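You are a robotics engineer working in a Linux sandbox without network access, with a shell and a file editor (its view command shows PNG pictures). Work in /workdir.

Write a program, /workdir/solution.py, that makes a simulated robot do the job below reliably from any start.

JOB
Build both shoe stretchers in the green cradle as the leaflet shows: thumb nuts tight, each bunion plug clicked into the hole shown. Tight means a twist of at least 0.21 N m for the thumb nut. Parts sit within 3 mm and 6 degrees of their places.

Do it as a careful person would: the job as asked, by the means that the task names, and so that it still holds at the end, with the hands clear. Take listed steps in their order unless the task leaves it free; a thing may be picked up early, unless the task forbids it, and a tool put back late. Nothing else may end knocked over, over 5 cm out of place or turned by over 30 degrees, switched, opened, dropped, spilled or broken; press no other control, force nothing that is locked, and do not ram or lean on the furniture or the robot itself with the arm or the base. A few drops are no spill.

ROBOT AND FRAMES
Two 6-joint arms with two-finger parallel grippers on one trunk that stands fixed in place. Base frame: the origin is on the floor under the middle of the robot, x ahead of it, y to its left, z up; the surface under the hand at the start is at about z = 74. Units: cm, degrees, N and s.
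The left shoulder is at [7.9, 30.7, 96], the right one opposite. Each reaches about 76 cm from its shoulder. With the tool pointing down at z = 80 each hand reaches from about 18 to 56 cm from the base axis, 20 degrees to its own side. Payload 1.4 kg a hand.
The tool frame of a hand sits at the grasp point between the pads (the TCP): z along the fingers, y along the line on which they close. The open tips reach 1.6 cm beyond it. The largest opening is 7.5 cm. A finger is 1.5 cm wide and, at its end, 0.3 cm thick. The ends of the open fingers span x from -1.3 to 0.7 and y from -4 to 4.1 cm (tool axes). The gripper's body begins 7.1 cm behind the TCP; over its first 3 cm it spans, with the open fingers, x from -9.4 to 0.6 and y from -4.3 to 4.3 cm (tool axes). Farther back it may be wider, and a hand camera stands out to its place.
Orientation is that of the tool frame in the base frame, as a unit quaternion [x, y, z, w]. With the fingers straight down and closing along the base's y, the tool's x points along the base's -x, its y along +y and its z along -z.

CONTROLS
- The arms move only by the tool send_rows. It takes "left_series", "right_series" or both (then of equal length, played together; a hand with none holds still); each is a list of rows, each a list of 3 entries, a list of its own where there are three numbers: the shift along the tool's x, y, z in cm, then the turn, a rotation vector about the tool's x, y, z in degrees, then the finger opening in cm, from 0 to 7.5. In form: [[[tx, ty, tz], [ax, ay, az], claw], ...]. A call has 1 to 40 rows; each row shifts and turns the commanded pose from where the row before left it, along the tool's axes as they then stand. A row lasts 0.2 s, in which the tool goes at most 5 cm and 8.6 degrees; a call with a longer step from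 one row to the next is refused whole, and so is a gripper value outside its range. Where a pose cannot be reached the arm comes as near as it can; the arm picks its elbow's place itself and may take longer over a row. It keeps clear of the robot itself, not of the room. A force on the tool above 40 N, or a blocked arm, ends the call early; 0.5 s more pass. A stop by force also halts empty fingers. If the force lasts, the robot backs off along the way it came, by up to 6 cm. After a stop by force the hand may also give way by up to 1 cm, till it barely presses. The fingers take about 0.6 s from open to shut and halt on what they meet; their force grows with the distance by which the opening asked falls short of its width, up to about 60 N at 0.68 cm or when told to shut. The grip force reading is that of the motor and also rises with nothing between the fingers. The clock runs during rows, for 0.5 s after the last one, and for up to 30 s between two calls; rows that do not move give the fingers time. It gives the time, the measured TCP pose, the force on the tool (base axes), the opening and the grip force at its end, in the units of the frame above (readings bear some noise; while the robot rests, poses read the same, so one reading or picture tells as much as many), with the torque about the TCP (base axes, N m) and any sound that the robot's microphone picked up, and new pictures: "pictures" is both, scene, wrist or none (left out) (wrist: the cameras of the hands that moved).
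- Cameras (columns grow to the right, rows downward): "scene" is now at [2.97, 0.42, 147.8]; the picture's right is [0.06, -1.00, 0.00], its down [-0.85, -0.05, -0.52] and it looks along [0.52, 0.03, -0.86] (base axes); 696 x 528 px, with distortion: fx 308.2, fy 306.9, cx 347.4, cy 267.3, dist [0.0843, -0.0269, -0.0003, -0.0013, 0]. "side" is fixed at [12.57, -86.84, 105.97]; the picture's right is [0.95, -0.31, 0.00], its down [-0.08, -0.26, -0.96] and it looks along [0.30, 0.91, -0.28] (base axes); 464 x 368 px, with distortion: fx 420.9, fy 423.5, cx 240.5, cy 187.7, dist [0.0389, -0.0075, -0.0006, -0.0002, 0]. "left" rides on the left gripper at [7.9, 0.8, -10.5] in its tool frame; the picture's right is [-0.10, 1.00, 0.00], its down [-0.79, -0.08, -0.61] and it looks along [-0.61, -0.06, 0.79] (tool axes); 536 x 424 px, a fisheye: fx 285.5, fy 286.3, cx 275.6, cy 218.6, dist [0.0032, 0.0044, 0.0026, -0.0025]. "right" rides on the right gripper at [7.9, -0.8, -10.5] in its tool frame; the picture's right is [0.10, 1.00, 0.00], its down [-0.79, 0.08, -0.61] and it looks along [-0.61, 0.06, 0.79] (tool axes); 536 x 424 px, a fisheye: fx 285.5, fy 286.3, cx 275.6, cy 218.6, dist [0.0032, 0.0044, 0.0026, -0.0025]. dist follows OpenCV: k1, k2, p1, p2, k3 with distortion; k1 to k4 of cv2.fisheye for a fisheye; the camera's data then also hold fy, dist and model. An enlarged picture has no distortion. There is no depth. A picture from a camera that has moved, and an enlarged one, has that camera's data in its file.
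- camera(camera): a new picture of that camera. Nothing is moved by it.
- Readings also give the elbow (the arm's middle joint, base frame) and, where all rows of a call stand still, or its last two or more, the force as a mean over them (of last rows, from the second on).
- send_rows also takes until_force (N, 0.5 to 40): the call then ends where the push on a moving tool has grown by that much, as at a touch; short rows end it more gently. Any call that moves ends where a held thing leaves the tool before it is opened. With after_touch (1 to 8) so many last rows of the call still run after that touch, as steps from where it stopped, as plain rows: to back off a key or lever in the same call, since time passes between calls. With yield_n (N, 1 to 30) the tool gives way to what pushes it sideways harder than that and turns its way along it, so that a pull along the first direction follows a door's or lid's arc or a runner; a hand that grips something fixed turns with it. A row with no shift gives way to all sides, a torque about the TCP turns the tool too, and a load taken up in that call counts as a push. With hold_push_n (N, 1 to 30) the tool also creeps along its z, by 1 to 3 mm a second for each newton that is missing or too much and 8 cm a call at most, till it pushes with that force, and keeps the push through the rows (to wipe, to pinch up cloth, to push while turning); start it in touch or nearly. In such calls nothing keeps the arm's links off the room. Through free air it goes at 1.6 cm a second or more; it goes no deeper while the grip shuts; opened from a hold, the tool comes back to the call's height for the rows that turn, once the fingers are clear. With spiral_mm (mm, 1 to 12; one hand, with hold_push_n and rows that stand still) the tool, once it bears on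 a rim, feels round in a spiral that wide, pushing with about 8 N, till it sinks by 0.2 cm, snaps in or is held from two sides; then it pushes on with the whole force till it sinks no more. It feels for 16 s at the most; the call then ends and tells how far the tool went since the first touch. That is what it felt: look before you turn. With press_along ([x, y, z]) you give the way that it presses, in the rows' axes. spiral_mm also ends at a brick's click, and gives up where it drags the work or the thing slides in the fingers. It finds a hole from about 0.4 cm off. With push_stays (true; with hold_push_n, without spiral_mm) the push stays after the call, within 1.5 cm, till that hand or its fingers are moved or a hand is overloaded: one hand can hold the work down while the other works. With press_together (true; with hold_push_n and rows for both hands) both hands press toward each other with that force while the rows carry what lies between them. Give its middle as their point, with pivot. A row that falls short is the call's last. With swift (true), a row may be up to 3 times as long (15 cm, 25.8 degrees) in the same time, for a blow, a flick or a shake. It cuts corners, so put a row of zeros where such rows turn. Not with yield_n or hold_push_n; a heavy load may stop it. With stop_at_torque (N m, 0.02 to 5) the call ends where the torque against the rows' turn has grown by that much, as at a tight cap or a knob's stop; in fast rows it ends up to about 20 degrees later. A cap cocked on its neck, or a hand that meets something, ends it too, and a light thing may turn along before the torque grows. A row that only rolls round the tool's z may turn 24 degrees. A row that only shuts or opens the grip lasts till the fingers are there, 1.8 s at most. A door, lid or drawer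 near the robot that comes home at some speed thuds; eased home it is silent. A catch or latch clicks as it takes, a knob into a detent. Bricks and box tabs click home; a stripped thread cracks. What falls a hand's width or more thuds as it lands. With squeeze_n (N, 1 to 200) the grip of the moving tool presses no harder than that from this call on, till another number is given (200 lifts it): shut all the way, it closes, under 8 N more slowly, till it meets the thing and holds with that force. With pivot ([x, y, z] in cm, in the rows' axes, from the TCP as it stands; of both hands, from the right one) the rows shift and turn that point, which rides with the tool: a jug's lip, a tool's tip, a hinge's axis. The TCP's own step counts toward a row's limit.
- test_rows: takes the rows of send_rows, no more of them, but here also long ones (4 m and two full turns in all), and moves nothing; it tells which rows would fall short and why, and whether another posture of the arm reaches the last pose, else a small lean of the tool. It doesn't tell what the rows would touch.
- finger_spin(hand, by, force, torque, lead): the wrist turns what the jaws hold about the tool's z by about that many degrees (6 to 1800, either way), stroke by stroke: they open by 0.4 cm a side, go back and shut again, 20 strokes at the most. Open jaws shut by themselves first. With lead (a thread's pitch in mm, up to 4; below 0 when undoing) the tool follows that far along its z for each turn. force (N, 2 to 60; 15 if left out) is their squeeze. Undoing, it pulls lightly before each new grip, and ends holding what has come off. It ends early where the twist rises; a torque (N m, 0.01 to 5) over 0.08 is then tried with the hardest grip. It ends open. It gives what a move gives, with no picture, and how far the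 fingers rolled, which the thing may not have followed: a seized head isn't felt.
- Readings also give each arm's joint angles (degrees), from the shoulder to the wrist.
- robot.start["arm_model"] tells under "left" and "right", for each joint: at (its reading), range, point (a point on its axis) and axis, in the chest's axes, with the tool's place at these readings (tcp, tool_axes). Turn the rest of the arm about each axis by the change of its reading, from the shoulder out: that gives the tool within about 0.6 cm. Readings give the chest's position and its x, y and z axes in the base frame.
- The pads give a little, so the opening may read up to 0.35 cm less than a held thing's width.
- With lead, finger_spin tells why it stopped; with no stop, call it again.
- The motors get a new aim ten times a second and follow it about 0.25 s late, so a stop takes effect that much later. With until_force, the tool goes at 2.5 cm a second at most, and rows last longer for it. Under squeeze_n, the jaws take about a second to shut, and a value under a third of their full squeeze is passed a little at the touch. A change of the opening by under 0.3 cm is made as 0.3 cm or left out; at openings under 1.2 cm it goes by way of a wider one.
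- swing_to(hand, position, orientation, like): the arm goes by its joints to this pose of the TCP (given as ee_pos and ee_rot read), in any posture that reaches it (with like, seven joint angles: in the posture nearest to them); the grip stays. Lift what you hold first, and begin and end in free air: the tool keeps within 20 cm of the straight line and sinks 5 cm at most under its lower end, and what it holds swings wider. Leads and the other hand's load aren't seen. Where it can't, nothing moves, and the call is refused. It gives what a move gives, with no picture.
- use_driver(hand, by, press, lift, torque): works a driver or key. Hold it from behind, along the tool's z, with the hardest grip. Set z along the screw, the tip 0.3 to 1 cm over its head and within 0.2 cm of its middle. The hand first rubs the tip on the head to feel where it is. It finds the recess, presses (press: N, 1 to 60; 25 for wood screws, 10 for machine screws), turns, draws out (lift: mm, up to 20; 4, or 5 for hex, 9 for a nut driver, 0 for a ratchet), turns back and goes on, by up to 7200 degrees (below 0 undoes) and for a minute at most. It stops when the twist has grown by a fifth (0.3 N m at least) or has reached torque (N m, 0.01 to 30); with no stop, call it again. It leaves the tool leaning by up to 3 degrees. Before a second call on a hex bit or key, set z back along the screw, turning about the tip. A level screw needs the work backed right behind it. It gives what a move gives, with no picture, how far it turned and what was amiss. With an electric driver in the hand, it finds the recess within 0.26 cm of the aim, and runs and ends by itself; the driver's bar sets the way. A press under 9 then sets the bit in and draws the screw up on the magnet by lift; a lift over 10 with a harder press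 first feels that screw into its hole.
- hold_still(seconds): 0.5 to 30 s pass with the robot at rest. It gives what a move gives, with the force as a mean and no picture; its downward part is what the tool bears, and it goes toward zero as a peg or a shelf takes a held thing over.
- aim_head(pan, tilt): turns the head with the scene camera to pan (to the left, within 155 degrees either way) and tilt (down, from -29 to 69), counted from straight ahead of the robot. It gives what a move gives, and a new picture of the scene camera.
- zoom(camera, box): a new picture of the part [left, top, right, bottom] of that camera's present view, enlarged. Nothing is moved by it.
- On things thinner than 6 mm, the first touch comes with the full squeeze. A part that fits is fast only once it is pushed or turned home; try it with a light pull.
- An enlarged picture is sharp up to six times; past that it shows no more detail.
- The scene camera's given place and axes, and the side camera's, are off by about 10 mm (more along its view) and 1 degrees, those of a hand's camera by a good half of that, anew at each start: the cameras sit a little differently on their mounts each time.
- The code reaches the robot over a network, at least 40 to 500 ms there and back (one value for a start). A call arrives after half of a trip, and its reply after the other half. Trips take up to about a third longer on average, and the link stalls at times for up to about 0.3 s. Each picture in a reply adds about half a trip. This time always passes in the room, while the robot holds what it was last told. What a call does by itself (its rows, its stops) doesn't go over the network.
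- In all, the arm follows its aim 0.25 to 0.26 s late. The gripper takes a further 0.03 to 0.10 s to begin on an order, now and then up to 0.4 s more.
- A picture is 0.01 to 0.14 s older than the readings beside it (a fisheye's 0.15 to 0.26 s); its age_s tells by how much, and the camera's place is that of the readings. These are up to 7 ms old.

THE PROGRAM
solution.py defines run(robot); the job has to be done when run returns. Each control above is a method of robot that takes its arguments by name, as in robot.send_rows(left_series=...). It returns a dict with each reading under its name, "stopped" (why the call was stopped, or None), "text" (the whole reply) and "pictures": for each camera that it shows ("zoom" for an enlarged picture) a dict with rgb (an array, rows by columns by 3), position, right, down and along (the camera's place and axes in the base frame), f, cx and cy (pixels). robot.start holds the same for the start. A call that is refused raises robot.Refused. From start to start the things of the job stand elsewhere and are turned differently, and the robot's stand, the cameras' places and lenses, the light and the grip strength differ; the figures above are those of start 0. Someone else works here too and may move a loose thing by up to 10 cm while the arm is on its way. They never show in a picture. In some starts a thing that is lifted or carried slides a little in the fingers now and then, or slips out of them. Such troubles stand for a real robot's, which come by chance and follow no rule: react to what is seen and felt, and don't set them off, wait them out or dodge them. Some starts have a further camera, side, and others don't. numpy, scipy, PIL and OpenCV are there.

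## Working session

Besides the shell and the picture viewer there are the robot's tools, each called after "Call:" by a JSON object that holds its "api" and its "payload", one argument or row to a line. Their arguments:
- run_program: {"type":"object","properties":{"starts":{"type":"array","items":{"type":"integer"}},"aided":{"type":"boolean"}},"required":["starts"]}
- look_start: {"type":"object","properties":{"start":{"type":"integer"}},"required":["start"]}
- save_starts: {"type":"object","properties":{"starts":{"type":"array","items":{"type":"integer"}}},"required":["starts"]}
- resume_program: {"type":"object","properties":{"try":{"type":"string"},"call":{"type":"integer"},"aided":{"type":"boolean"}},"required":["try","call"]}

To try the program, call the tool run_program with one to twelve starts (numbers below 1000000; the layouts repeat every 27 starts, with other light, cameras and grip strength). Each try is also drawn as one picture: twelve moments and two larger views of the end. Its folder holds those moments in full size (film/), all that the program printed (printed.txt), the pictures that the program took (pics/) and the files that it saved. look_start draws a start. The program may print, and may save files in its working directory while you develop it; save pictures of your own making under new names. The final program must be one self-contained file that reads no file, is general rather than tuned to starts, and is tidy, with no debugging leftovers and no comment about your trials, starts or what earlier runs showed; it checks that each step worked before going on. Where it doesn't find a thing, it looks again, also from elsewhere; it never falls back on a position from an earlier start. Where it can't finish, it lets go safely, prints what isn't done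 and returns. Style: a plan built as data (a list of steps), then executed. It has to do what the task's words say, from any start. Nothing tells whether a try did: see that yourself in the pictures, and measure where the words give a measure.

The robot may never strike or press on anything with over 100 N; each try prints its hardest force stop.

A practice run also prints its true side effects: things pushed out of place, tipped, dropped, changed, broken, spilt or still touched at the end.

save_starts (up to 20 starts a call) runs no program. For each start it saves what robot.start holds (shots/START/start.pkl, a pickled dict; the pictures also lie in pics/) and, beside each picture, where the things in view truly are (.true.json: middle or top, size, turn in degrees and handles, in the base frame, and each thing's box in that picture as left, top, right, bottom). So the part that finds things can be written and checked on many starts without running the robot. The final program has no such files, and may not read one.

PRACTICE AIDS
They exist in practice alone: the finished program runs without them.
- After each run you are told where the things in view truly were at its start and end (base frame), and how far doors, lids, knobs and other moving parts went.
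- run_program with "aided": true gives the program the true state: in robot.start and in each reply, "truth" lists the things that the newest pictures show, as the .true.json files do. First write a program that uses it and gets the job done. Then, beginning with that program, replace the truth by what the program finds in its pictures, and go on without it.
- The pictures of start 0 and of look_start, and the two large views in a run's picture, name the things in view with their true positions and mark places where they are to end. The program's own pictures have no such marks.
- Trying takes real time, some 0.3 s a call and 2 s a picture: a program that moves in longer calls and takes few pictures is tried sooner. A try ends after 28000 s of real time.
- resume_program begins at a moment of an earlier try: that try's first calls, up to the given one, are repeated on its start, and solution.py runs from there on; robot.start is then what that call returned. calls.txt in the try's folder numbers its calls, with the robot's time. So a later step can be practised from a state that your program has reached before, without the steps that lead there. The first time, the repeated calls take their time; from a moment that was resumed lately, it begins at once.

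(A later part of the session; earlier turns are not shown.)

```bash
cd /workdir && ls && wc -l p/* && cat hook.py && cat devlib.py && cat full.py && cat mk
```

```text
G.json
T0.pkl
Ts.pkl
a1.py
a2.pkl
a2.py
a3.py
aims10.pkl
b1.py
b2.py
b3.py
b4.py
b5.py
c1.py
dev.py
dev.txt
devlib.py
e1.py
e10.py
e11.py
e12.py
e13.py
e14.py
e15.py
e16.py
e17.py
e18.py
e2.py
e3.py
e4.py
e5.py
e6.py
e7.py
e8.py
e9.py
ed1.py
ex.py
ex_034_start9.pkl
ex_038_start12.pkl
exp1.py
exp2.py
exp3.py
exp4.py
full.py
g1.py
g2.py
g3.py
g4.py
g5.py
geo.py
hook.py
lst.py
mk
mont.py
mounts.pkl
p
p_bak1
p_bak2
p_bak3
p_bak4
pics
r1.py
r1a.txt
r1b.txt
r2.py
r3.py
rj.py
rp.py
runs
shots
show.py
sm
solution.py
src
start0
sub.py
sx
t1.py
t10.py
t11.py
t12.py
t13.py
t14.py
t15.py
t16.py
t17.py
t18.py
t19.py
t2.py
t20.py
t21.py
t22.py
t23.py
t24.py
t25.py
t26.py
t3.py
t4.py
t5.py
t6.py
t7.py
t8.py
t9.py
things.pkl
u1.py
u2.py
u3.py
u4.py
u5.py
u6.py
viz
w1.py
w2.py
w3.py
w4.py
w5.py
w6.py
zooms.pkl
    89 p/10_geometry.py
   180 p/20_shapes.py
   219 p/30_vision.py
   317 p/40_arm.py
   112 p/50_kinds.py
   353 p/60_scene.py
   228 p/70_plan.py
   189 p/80_job.py
   387 p/90_build.py
  2074 total


# ======================= development hook
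import pickle, time, os, traceback, io
np.set_printoptions(precision=2, suppress=True, linewidth=200)
LOG = []; BASE = [0]
DEVF = open('dev.txt', 'w')
def say(*a):
    print(f'[{BASE[0] + len(LOG)}]', *a, file=DEVF, flush=True)
USUAL = ('clock', 'left', 'right', 'chest', 'head pan', 'taken', 'stopped in', 'stops so far')
class Rec:
    def __init__(self, robot):
        self._r, self.start, self.Refused = robot, robot.start, robot.Refused
    def __getattr__(self, name):
        f = getattr(self._r, name)
        def call(**k):
            try:
                r = f(**k)
            except self.Refused as e:
                LOG.append((name, k, ('refused', str(e)))); say('REFUSED', name, e); raise
            LOG.append((name, k, slim(r)))
            if r.get('stopped'): say('stopped', name, r['stopped'])
            if name not in ('camera', 'zoom', 'aim_head'):
                odd = [l for l in r['text'].split('\n') if l and (not l.startswith(USUAL) or 'sound' in l)]
                if odd: say('TEXT', name, ' | '.join(odd)[:400])
            return r
        return call
def slim(r):
    if not isinstance(r, dict): return r
    r = dict(r)
    r['pictures'] = {n: {**p, 'rgb': cv2.imencode('.png', np.asarray(p['rgb']))[1]} for n, p in (r.get('pictures') or {}).items()}
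    return r
def dump(robot):
    pickle.dump((slim(robot.start), LOG), open('log.pkl', 'wb'))
def overlay(view, bodies, sc=1, label=''):
    im = cv2.resize(np.clip(view.rgb, 0, 255).astype(np.uint8)[..., ::-1], None, fx=sc, fy=sc, interpolation=cv2.INTER_CUBIC)
    for b in [*bodies, *view.hand[:2]]:
        l = view.outline(b); ok = view.clear(l.points, bodies) if b in bodies else np.ones(len(l.points), bool)
        for p, m in zip(np.round((l.pixels[ok] + .5) * sc - .5).astype(int), l.materials[ok]): im[p[1], p[0]] = (0, 0, 255) if m != 'crease' else (255, 255, 0)
    cv2.putText(im, label, (3, 14), 0, .45, (0, 255, 255), 1); return im
def describe(p):
    R = p.T[:3, :3]; return f"{p.kind.name[:14]:14s} {p.middle} tilt {np.arccos(np.clip(R[2,2],-1,1))/DEG:5.1f} yaw {(np.arctan2(R[1,2],R[0,2]) if p.kind.round else np.arctan2(R[1,0],R[0,0]))/DEG:6.1f} m {p.match:.2f} n {p.shown}"
def tw(t): return np.r_[t[:3], t[3:] / DEG]
def now(): return BASE[0] + len(LOG)
def wrap(cls, name):
    def deco(g):
        f = getattr(cls, name); setattr(cls, name, lambda self, *a, **k: g(f, self, *a, **k))
    return deco
def keep(name, im):
    os.makedirs('v', exist_ok=True); cv2.imwrite(f'v/{name}.jpg', im, [1, 92])
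CUR = {}
@wrap(Workshop, 'look')
def _(f, self, arm, view=None):
    before = arm.tool(); view = f(self, arm, view); h = arm.held
    extra = f'held m {h.match:.2f}/{h.shown} vs grasp {tw(between(h.grasp, h.in_hand))}' if h else ''
    if h and CUR.get('insert'): extra += f" miss {tw(between(h.kind.nearest(self.goal(CUR['step']), h.T), h.T))}"
    say('  look', arm.name[0], 'corr', tw(between(before, arm.tool())), f'b {self.scene.bench.match:.2f}/{self.scene.bench.shown}', extra)
    keep(f'{now():04d}', overlay(view, self.scene.bodies(), 1.5, str(now())))
    return view
@wrap(Workshop, 'survey')
def _(f, self):
    t = time.time(); f(self); say('survey', round(time.time() - t), 's; origin', inverse(self.arms[0].to_bench)[:3, 3])
    for p in self.scene.parts: say('  ', describe(p))
@wrap(Workshop, 'search')
def _(f, self, kind):
    old = list(self.scene.parts); t = time.time(); f(self, kind); say('SEARCH', kind.name, round(time.time() - t), 's')
    for p in old:
        if p not in self.scene.parts: say('   gone', describe(p))
    for p in self.scene.parts:
        if p not in old: say('   new', describe(p))
@wrap(Workshop, 'examine')
def _(f, self, part):
    views = f(self, part); say('examined', describe(part))
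    if views: keep(f'{now():04d}x', np.hstack([cv2.resize(overlay(v, [part], 1.5), (400, 400)) for v in views]))
    return views
@wrap(Builder, 'pick')
def _(f, self, part, leg):
    g = part.kind.grips[leg.grip]; lean = lambda T: round(np.arccos(np.clip(-(T @ g.tool)[2, 2], -1, 1)) / DEG)
    say('pick', describe(part), leg.arm.name, 'final' if leg.final else f'STAGE {leg.goal[:3, 3]}', f'price {leg.price:.1f} lean', lean(leg.start), lean(leg.goal), 'mid', g.middle, 'aside', leg.aside)
    f(self, part, leg); say('picked width', leg.arm.width, 'vs plan', tw(between(inverse(g.tool), part.in_hand)))
@wrap(Builder, 'insert')
def _(f, self, step, arm, planned):
    CUR.update(step=step, insert=True)
    try: return f(self, step, arm, planned)
    finally: CUR['insert'] = False
@wrap(Builder, 'let_go')
def _(f, self, arm, *a):
    part = arm.held; v = f(self, arm, *a); say('let go', describe(part), np.array(self.offsets(CUR['step'], part))); return v
@wrap(Arm, 'settle')
def _(f, self, T, seats, height, **k):
    n = now(); r = f(self, T, seats, height, **k)
    say('  settle', now() - n, 'moves; seats', (apply(self.tool(), seats) - apply(T, seats)).ravel(), 'bend', round((self.q[2] - self.chain.zero[2]) / DEG)); return r
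for _n in ('sink', 'push'):
    @wrap(Arm, _n)
    def _(f, self, *a, _n=_n):
        b = self.tool(); r = f(self, *a); say('  ' + _n.upper(), np.round(a[0], 2), '->', r, tw(between(b, self.tool())), self.reply[self.name + '_ft_force']); return r
SHARED = {**{k.name: k for k in [SPINDLE, *TOES.values(), *HEELS.values(), NUT, SMALL_PLUG, LARGE_PLUG]}}
SHARED.update({n + '/s': k.shape for n, k in list(SHARED.items())}); SHARED.update(bench=BENCH, leaflet=LEAFLET, palm=PALM, f1=FINGERS[1], f2=FINGERS[-1])
CLASSES = {c.__name__: c for c in (Builder, Arm, Chain, View, Body, Part, Scene, Relief, Grip, Step)}
def save_state(b):
    ids = {id(v): n for n, v in {**SHARED, **CLASSES}.items()}; ids[id(b.robot)] = 'robot'; ids[id(b.scene.ground)] = 'ground'
    def flat(o, memo):
        if id(o) in ids: return ('@', ids[id(o)])
        if type(o).__name__ in ('Grip', 'Step'): return ('N', type(o).__name__, [flat(x, memo) for x in o])
        if type(o).__name__ in CLASSES:
            if id(o) not in memo:
                memo[id(o)] = None; memo[id(o)] = (type(o).__name__, {k: flat(v, memo) for k, v in o.__dict__.items() if k not in ('tones', 'close_views')})
            return ('O', id(o))
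        if isinstance(o, dict): return ('D', [(flat(k, memo), flat(v, memo)) for k, v in o.items() if k not in ('pictures', 'truth')])
        if isinstance(o, (list, tuple, set)): return ('L', type(o).__name__, [flat(x, memo) for x in o])
        return ('V', o)
    memo = {}; top = flat(b, memo); os.makedirs('st', exist_ok=True)
    pickle.dump((top, memo, now()), open(f'st/{now()}.pkl', 'wb'))
def load_state(path, robot):
    top, memo, n = pickle.load(open(path, 'rb')); BASE[0] = n
    shared = {**SHARED, **CLASSES, 'robot': robot, 'ground': Relief(pieces_of(Body(BENCH, np.eye(4))))}
    objs = {i: CLASSES[c].__new__(CLASSES[c]) for i, (c, d) in memo.items()}
    def up(x):
        if x[0] == '@': return shared[x[1]]
        if x[0] == 'N': return CLASSES[x[1]](*map(up, x[2]))
        if x[0] == 'O': return objs[x[1]]
        if x[0] == 'D': return {up(k): up(v) for k, v in x[1]}
        if x[0] == 'L': return dict(list=list, tuple=tuple, set=set)[x[1]](map(up, x[2]))
        return x[1]
    for i, (c, d) in memo.items(): objs[i].__dict__.update({k: up(v) for k, v in d.items()})
    b = up(top)
    for arm in b.arms:
        if not hasattr(arm, 'commanded'): arm.aim = None; arm.bias[:] = 0
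    [p.__dict__.setdefault('tried', []) for p in b.scene.parts]; b.__dict__.setdefault('close_views', []); b.scene.ground = Relief([piece for body in (b.scene.bench, *b.placed.values()) for piece in pieces_of(body)])
    return b
@wrap(Builder, 'do')
def _(f, self, step):
    if step.name in self.done: return f(self, step)
    CUR['step'] = step; CUR['b'] = self; say('=====', step.name, 'clock', self.arms[0].reply['clock']); save_state(self); return f(self, step)

@wrap(Builder, 'report')
def _(f, self, step, trouble): say('NOTE TROUBLE', type(trouble).__name__, trouble, '|', ' < '.join(x.name for x in traceback.extract_tb(trouble.__traceback__)[::-1] if x.name not in ('_', '<lambda>'))); f(self, step, trouble)
@wrap(Arm, 'lengthen')
def _(f, self, by): say('NOTE lengthen', self.name, round(by, 2)); f(self, by)
@wrap(Builder, 'stroke')
def _(f, self, arm, *a):
    q = self.arms[0].q[5], self.arms[1].q[5]; r = f(self, arm, *a)
    say('  STROKE', a[1:], 'felt', r, round((arm.q[5] - q[self.arms.index(arm)]) / DEG), 'nut', np.array(self.offsets(CUR['step'], self.placed[CUR['step'].name])))
    return r
@wrap(Scene, 'forget')
def _(f, self, views):
    gone = f(self, views)
    for p in gone: say('NOTE forgot', describe(p))
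    return gone
@wrap(Arm, 'bear')
def _(f, self, force): b = self.tool(); f(self, force); say('  PUSH bear', force, tw(between(b, self.tool())), self.reply[self.name + '_ft_force'])
@wrap(Builder, 'inspect')
def _(f, self):
    say('===== inspect clock', self.arms[0].reply['clock']); save_state(self); f(self)
    for s in self.steps: p = self.placed[s.name]; say('  INSPECT', s.name, s.name in self.done, f'{p.match:.2f}/{p.shown}', np.array(self.offsets(s, p)))
final_run = run
def resume(robot, path, first=0, last=99):
    steps = leaflet_steps(); b = load_state(path, robot); b.steps = steps
    for step in steps[first:last]:
        if not b.attempt(step.name, partial(b.do, step), 4) and step.name not in b.placed: break
    else:
        if last == 99: b.attempt('inspection', b.inspect, 2)
    b.attempt('withdrawal', b.withdraw, 3); say('===== END', [s.name for s in steps if s.name not in b.done])
def logged(robot, f, *a):
    robot = Rec(robot)
    try: f(robot, *a)
    except Exception: say(traceback.format_exc()); print(traceback.format_exc()[-300:])
    say('===== END'); dump(robot)
_next_aim = next_aim
def next_aim(aims, landings, sight):
    r = _next_aim(aims, landings, sight); say('  AIM', r, 'after landing', landings[-1], 'sight', unit(sight[:2])); return r
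import pickle,time,json,glob,sys,os
for f in sorted(glob.glob('/workdir/p/[0-9]*.py')): exec(compile(open(f).read(),f,'exec'))
np.set_printoptions(precision=2,suppress=True,linewidth=200)
def overlay(view,bodies,sc=1,label=''):
    im=cv2.resize(np.clip(view.rgb,0,255).astype(np.uint8)[...,::-1],None,fx=sc,fy=sc,interpolation=cv2.INTER_CUBIC)
    for b in [*bodies,*view.hand[:2]]:
        l=view.outline(b); ok=view.clear(l.points,bodies) if b in bodies else np.ones(len(l.points),bool)
        for p,m in zip(np.round((l.pixels[ok]+.5)*sc-.5).astype(int),l.materials[ok]): im[p[1],p[0]]=(0,0,255) if m!='crease' else (255,255,0)
    cv2.putText(im,label,(3,14),0,.45,(0,255,255),1); return im
def tile(ims,cols,out='viz/m.png'):
    h=max(i.shape[0] for i in ims); w=max(i.shape[1] for i in ims); M=np.zeros(((len(ims)+cols-1)//cols*h,cols*w,3),np.uint8)
    for k,i in enumerate(ims): M[k//cols*h:k//cols*h+i.shape[0],k%cols*w:k%cols*w+i.shape[1]]=i
    cv2.imwrite(out,M)
def truth(s):
    T={}
    for f in glob.glob(f'/workdir/shots/{s}/pics/*.true.json'):
        for t in json.load(open(f))['things']: T[t['name'],tuple(t['centre'])]=t
    T=list(T.values()); c=[t for t in T if t['name']=='left cedar toe half'][0]['centre']
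    return T,np.array([c[0]-7.6,c[1]+26.6,74.9])
KINDS={k.name:k for k in [SPINDLE,*TOES.values(),*HEELS.values(),NUT,SMALL_PLUG,LARGE_PLUG]}; KINDS['stretcher spindle']=SPINDLE
def describe(p):
    R=p.T[:3,:3]; return f"{p.kind.name[:14]:14s} {p.middle} tilt {np.arccos(np.clip(R[2,2],-1,1))/DEG:5.1f} yaw {(np.arctan2(R[1,2],R[0,2]) if p.kind.round else np.arctan2(R[1,0],R[0,0]))/DEG:6.1f} m {p.match:.2f} n {p.shown}"
def fat(r):
    if not isinstance(r,dict): return r
    r=dict(r); r['pictures']={n:{**p,'rgb':cv2.imdecode(p['rgb'],1)} for n,p in r['pictures'].items()}; return r
class EndOfLog(BaseException): pass
class Replay:
    class Refused(Exception): pass
    def __init__(s,run,start='*',upto=10**9):
        st,s.log=pickle.load(open(glob.glob(f'/workdir/runs/{run:03d}_start{start}/log.pkl')[0],'rb')); s.start=fat(st); s.i=0; s.upto=upto
    def __getattr__(s,name):
        def call(**k):
            if s.i>=min(len(s.log),s.upto): raise EndOfLog()
            n,kk,r=s.log[s.i]
            if n!=name and name=='swing_to': return next(fat(x[2]) for x in s.log[:s.i][::-1] if x[0] in('send_rows','swing_to')) if s.i else s.start
            if n!=name and n=='swing_to': s.i+=1; n,kk,r=s.log[s.i]
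            if n!=name: raise EndOfLog(f'{s.i}: {n} logged, {name} asked')
            s.i+=1
            if isinstance(r,tuple): raise s.Refused(r[1])
            return fat(r)
        return call
WANTED = {SPINDLE: 2, **{k: 1 for k in TOES.values()}, **{k: 1 for k in HEELS.values()}, NUT: 2, SMALL_PLUG: 4, LARGE_PLUG: 3}
def cooked(d):
    v=View.__new__(View); v.__dict__.update(d); v.hand=[]; return v
def hooked():
    import os; d=os.getcwd(); os.chdir('/tmp'); exec(open('/workdir/hook.py').read(),globals()); os.chdir(d)
class NoRobot: start=None
LOGS={}
def logof(run,start):
    if (run,start) not in LOGS: LOGS[run,start]=pickle.load(open(f'/workdir/runs/{run:03d}_start{start}/log.pkl','rb'))
    return LOGS[run,start][1]
def stateof(run,start,n): return load_state(f'/workdir/runs/{run:03d}_start{start}/st/{n}.pkl',NoRobot())
def run(robot): logged(robot, final_run)
#!/bin/bash
cd /workdir; cat p/[0-9]*.py hook.py $1 > solution.py && python3 -m pyflakes solution.py 2>/dev/null | grep -v -E "redefinition|imported but" | head; python3 -c "compile(open('solution.py').read(),'s','exec')"
```

```bash
cd /workdir && cat p/10_geometry.py p/20_shapes.py
```

```text
"""Builds the two shoe stretchers of the leaflet in the green cradle.

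All poses are 4x4 matrices in the bench frame: its origin lies on the board under the middle of the
cradle, x points away from the robot and z up. Lengths are in cm. A twist is a small shift and
rotation vector, in bench axes, about the origin of the thing that it moves.
"""
from collections import Counter, namedtuple
from functools import partial

import cv2
import numpy as np
from scipy.spatial import ConvexHull
from scipy.spatial.transform import Rotation

DEG = np.pi / 180
X, Y, Z = np.eye(3)
DOWN = np.diag([-1., 1, -1])        # the tool's axes when it points straight down
RANDOM = np.random.default_rng(0)


class Trouble(Exception):
    """A move or a check did not work out."""


# ---------------------------------------------------------------------------------- geometry

def unit(v):
    return v / (np.linalg.norm(v, axis=-1, keepdims=True) + 1e-12)


def turn(vector):
    return Rotation.from_rotvec(vector).as_matrix()


def rotvec(R):
    return Rotation.from_matrix(R).as_rotvec()


def pose(R=np.eye(3), p=np.zeros(3)):
    R, p = np.asarray(R, float), np.asarray(p, float)
    T = np.zeros(np.broadcast_shapes(R.shape[:-2], p.shape[:-1]) + (4, 4))
    T[..., :3, :3], T[..., :3, 3], T[..., 3, 3] = R, p, 1
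    return T


def shift(x, y, z):
    return pose(p=[x, y, z])


def inverse(T):
    R = np.swapaxes(T[..., :3, :3], -1, -2)
    return pose(R, -(R @ T[..., :3, 3:])[..., 0])


def apply(T, points):
    return np.asarray(points, float) @ T[:3, :3].T + T[:3, 3]


def nudge(T, twist):
    return pose(turn(twist[3:]) @ T[:3, :3], T[:3, 3] + twist[:3])


def between(A, B):
    """The twist that takes pose A to pose B."""
    return np.r_[B[:3, 3] - A[:3, 3], rotvec(B[:3, :3] @ A[:3, :3].T)]


def carry(source, point):
    """The matrix that turns a twist about the point source into the same motion about another point."""
    A = np.eye(6)
    A[:3, 3:] = np.cross(point - source, np.eye(3))
    return A


def pointing(direction, to=Z):
    """The least rotation that makes a direction point another way, or straight up."""
    axis = np.cross(direction, to)
    angle = np.arctan2(np.linalg.norm(axis), direction @ to)
    return turn(angle * (unit(axis) if np.linalg.norm(axis) > 1e-6 else X))


def spins(step):
    return turn(np.arange(0, 360, step)[:, None] * DEG * Z)


def doubt(across, up, lean, yaw):
    """The covariance of a pose, from its spreads in cm and degrees."""
    return np.diag(np.r_[across, across, up, lean * DEG, lean * DEG, yaw * DEG] ** 2)


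# ---------------------------------------------------------------------------------- shapes

DECK, TABLE, LANE = 1.4, -0.87, 6.2
TOE_HOLES = [(-5.04, 3.6), (-2.44, 3.1), (0.16, 2.68), (1.86, 2.68), (3.56, 2.68)]
HOLE_LINE = 0.48


class Shape:
    """The edges of a thing, to lay over pictures, and its convex pieces, which hide and obstruct."""

    def __init__(self, step=0.06):
        self.corners, self.edges, self.pieces, self.step = np.zeros((0, 3)), [], [], step

    def loft(self, rings, material, splits=()):
        G = np.array(rings, float)
        count, n, first = len(G), G.shape[1], len(self.corners)
        self.corners = np.vstack([self.corners, G.reshape(-1, 3)])
        H = np.roll(G, -1, 1)
        normals, middles = unit(np.cross(H[1:] - G[:-1], G[1:] - H[:-1])), (G[1:] + G[:-1]) / 2
        normals *= np.sign((normals * (middles - middles.mean(1, keepdims=True))).sum())
        caps = [unit(np.cross(G[i], H[i]).sum(0)) for i in (0, -1)]
        caps = [np.tile(c * np.sign(c @ (G[i].mean(0) - G.mean((0, 1)))), (1, n, 1)) for c, i in zip(caps, (0, -1))]
        faces = np.concatenate([caps[0], normals, caps[1]])
        for i in range(count):
            for j in range(n):
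                a = first + i * n
                self.edges.append((a + j, a + (j + 1) % n, faces[i, j], faces[i + 1, j], material, False))
                if i < count - 1:
                    self.edges.append((a + j, a + n + j, normals[i, j - 1], normals[i, j], material, False))
        cuts = [0, *splits, count - 1]
        self.pieces += [G[a:b + 1].reshape(-1, 3) for a, b in zip(cuts, cuts[1:])]
        return self

    def box(self, x0, x1, y0, y1, z0, z1, material):
        return self.loft([[(x0, y0, z), (x1, y0, z), (x1, y1, z), (x0, y1, z)] for z in (z0, z1)], material)

    def turned(self, at, profile, material, axis=2, n=20):
        angles = np.arange(n) * 2 * np.pi / n
        circle = np.c_[np.cos(angles), np.sin(angles), np.zeros(n)] * 2 / (1 + np.cos(np.pi / n))
        return self.loft([at + np.roll(r * circle + h * Z, (axis + 1) % 3, 1) for r, h in profile], material)

    def patch(self, rim, facing):
        """A dark flat patch on the surface."""
        rim, first = np.array(rim, float), len(self.corners)
        self.corners = np.vstack([self.corners, rim])
        for j in range(len(rim)):
            k = (j + 1) % len(rim)
            self.edges.append((first + j, first + k, facing, unit(rim[j] + rim[k] - 2 * rim.mean(0)), 'hole', True))
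        return self

    def hole(self, at, radius, slope=0., up=1.):
        angles = np.arange(16) * np.pi / 8
        rim = at + 1.01 * radius * np.c_[np.cos(angles), np.sin(angles), slope * np.cos(angles)]
        return self.patch(rim, up * unit(np.array([-slope, 0, 1.])))

    def done(self):
        a, b, face1, face2, material, flat = map(np.array, zip(*self.edges))
        along = self.corners[b] - self.corners[a]
        counts = np.maximum(1, np.round(np.linalg.norm(along, axis=1) / self.step)).astype(int)
        counts[(face1 * face2).sum(1) > 0.99999] = 0
        e = np.repeat(np.arange(len(a)), counts)
        self.tangents = along[e] / counts[e, None]
        order = np.arange(len(e)) - np.repeat(np.cumsum(counts) - counts, counts) + 0.5
        self.points = self.corners[a[e]] + self.tangents * order[:, None]
        self.face1, self.face2, self.material, self.flat = face1[e], face2[e], material[e], flat[e]
        self.sharp = (self.face1 * self.face2).sum(1) < 0.5
        self.outward = np.where(self.flat[:, None], self.face2, self.face1 + self.face2)
        self.middle = (self.corners.min(0) + self.corners.max(0)) / 2
        self.radius = np.linalg.norm(self.corners - self.middle, axis=1).max()
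        self.solids = []
        for piece in self.pieces:
            planes = ConvexHull(piece).equations
            planes = planes[np.unique(np.round(planes, 3), axis=0, return_index=True)[1]]
            centre = (piece.max(0) + piece.min(0)) / 2
            self.solids.append((planes, centre, np.linalg.norm(piece - centre, axis=1).max()))
        return self

    def hides(self, eye, points, grow):
        """Which points have this shape between them and the eye, all in the shape's own frame."""
        hidden, rays = np.zeros(len(points), bool), points - eye
        squares = (rays * rays).sum(1)
        for planes, centre, radius in self.solids:
            nearest = eye + np.clip(rays @ (centre - eye) / squares, 0, 1)[:, None] * rays
            i = np.flatnonzero((((nearest - centre) ** 2).sum(1) < (radius + grow + 0.05) ** 2) & ~hidden)
            if len(i):
                rate = rays[i] @ planes[:, :3].T
                rate[np.abs(rate) < 1e-9] = 1e-9
                t = (grow - planes[:, :3] @ eye - planes[:, 3]) / rate
                hidden[i] = np.where(rate < 0, t, 0).max(1).clip(0) < np.where(rate > 0, t, 1).min(1).clip(None, 1)
        return hidden

    def distance(self, points):
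        """A lower bound on the distance of each point from the shape, below zero inside it."""
        return np.min([(points @ planes[:, :3].T + planes[:, 3]).max(-1) for planes, _, _ in self.solids], 0)


def bench_shape():
    s = Shape(0.1).box(-15.4, 15.4, -11.93, 11.93, 0, DECK - 0.03, 'green')
    s.box(-17.86, 17.84, -43.85, 43.85, TABLE + 0.05, 0, 'board')
    for side in (1, -1):
        y, foot = side * LANE, DECK - 0.03
        for k in (1, -1):
            s.box(5.03, 11., *sorted([y + k * 2.9, y + k * 3.32]), foot, DECK + 0.48, 'rail')
            s.box(-10.81, -6.09, *sorted([y + k * 1.91, y + k * 2.27]), foot, DECK + 0.55, 'rail')
            s.box(*sorted([-8.45 + k * 2., -8.45 + k * 2.36]), y - 1.91, y + 1.91, foot, DECK + 0.55, 'rail')
        s.box(-11.45, 11.45, side * 40.46 - 1.4, side * 40.46 + 1.4, 0, 1.31, 'rack')
        for x in (-9, -3, 3, 9):
            s.hole([x, side * 40.46, 1.31], 0.33)
    return s.done()


def leaflet_shape():
    """The sheet lies in its own xy plane, with x running up from its foot."""
    s = Shape(0.2).box(0, 30.1, -20.6, 20.6, -0.2, 0, 'rail')
    for rim in ([(8.13, -7.07), (8.13, -12.43), (1.13, -12.45), (1.13, -7.05)],
                [(24.97, 16.19), (24.01, 11.73), (18.95, 13.7), (20.11, 18.41)],
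                [(9., 11.7), (7.4, 6.2), (1.4, 8.8), (3., 14.4)]):
        s.patch([(x, y, 0) for x, y in rim], Z)
    return s.done()


def spindle_shape():
    s = Shape().box(3.06, 11.95, -2.77, 2.77, 0, 0.6, 'metal').box(2.65, 4.7, -0.62, 0.62, 0, 2.3, 'metal')
    s.box(-10.27, -6.63, -1.75, 1.75, 0, 2.2, 'metal')
    pins = [(x, k * 2.12, 0.6, top) for x, top in ((6.2, 3.8), (10.5, 3.4)) for k in (1, -1)]
    for x, y, foot, top in pins + [(-9.4, 0, 2.2, 6.4), (-7.3, 0, 2.2, 4.)]:
        s.turned([x, y, 0], [(0.29, foot), (0.29, top - 0.15), (0.2, top)], 'pin')
    s.turned(1.4 * Z, [(0.33, -13.), (0.33, 2.65)], 'rod', axis=0)
    return s.turned(1.4 * Z, [(0.78, -14.98), (1.24, -14.7), (1.24, -13.31), (0.78, -13.02)], 'black', axis=0).done()


def toe_shape(side, wood):
    rings = []
    for x, y, z in [(-6.65, 1.36, 3.6), (-3.65, 1.56, 3.6), (-1.43, 1.77, 2.68), (1.5, 1.77, 2.68),
                    (3.5, 1.6, 2.68), (5., 1.08, 2.68), (6., 0.36, 2.25), (6.65, -0.91, 1.83)]:
        r = 0.5 if x > 6.5 else 0.88
        bend = [(x, y - r + r * np.cos(a), z - r + r * np.sin(a)) for a in np.linspace(0, np.pi / 2, 5)]
        rings.append([(x, -1.8, 0), (x, y, 0), *bend, (x, -1.8, z)])
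    s = Shape().loft(np.array(rings) * [1, side, 1], wood, splits=[2])
    for i, (x, z) in enumerate(TOE_HOLES):
        s.hole([x, -HOLE_LINE * side, z], 0.32, slope=-0.414 * (i == 1))
    return s.done()


def heel_shape(wood):
    rings, r = [], 0.52
    for d, z in [(0, 0)] + [(r - r * np.cos(a), 2.8 - r + r * np.sin(a)) for a in np.linspace(0, np.pi / 2, 4)]:
        back = [(-0.49 - (2.6 - d) * np.cos(a), (2.69 - d) * np.sin(a), z) for a in np.linspace(-90, 90, 17) * DEG]
        rings.append([(3.21, d - 2.7, z), *back, (3.21, 2.7 - d, z)])
    return Shape().loft(rings, wood).hole([0, 0, 2.8], 0.34).hole([2.1, 0, 2.8], 0.34).done()


def nut_shape():
    s = Shape().turned([0, 0, 0], [(1.39, -0.36), (1.39, 0.74), (1.27, 0.9)], 'brass', n=32)
    s.turned([0, 0, 0], [(0.77, -0.9), (0.77, -0.36)], 'brass')
    return s.hole([0, 0, 0.9], 0.32).hole([0, 0, -0.9], 0.32, up=-1.).done()


def plug_shape(r, material):
    """The origin lies under the head, where the stem begins."""
    s = Shape(0.04).turned([0, 0, 0], [(r, 0), (r, 0.84), (0.72 * r, 1.26), (0.2 * r, 1.4)], material, n=28)
    return s.turned([0, 0, 0], [(0.17, -0.8), (0.26, -0.65), (0.26, 0)], material, n=14).done()


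FINGERTIPS = np.array([0.2, 0, 1.6])
FINGER_RINGS = [(1.6, -0.22, 0.6, 0.03, 0.23), (1.5, -0.34, 0.7, 0, 0.29), (-1.05, -2.5, 0.7, 0, 0.73),
                (-3.6, -5.3, 0.7, 0.2, 1.78), (-4.8, -8.9, 0.7, 0.3, 2.28), (-5.8, -8.9, 0.7, 0.4, 2.45)]


def finger_shape(side):
    """In the tool's axes, with the pad at y = 0."""
    rings = [[(x0, y0, z), (x1, y0, z), (x1, y1, z), (x0, y1, z)] for z, x0, x1, y0, y1 in FINGER_RINGS]
    return Shape().loft(np.array(rings) * [1, side, 1], 'finger', splits=[2, 3]).done()


BENCH, LEAFLET = bench_shape(), leaflet_shape()
FINGERS = {side: finger_shape(side) for side in (1, -1)}
PALM = Shape(0.5).box(-9.4, 0.8, -5.2, 5.2, -10., -5.8, 'finger').done()
```

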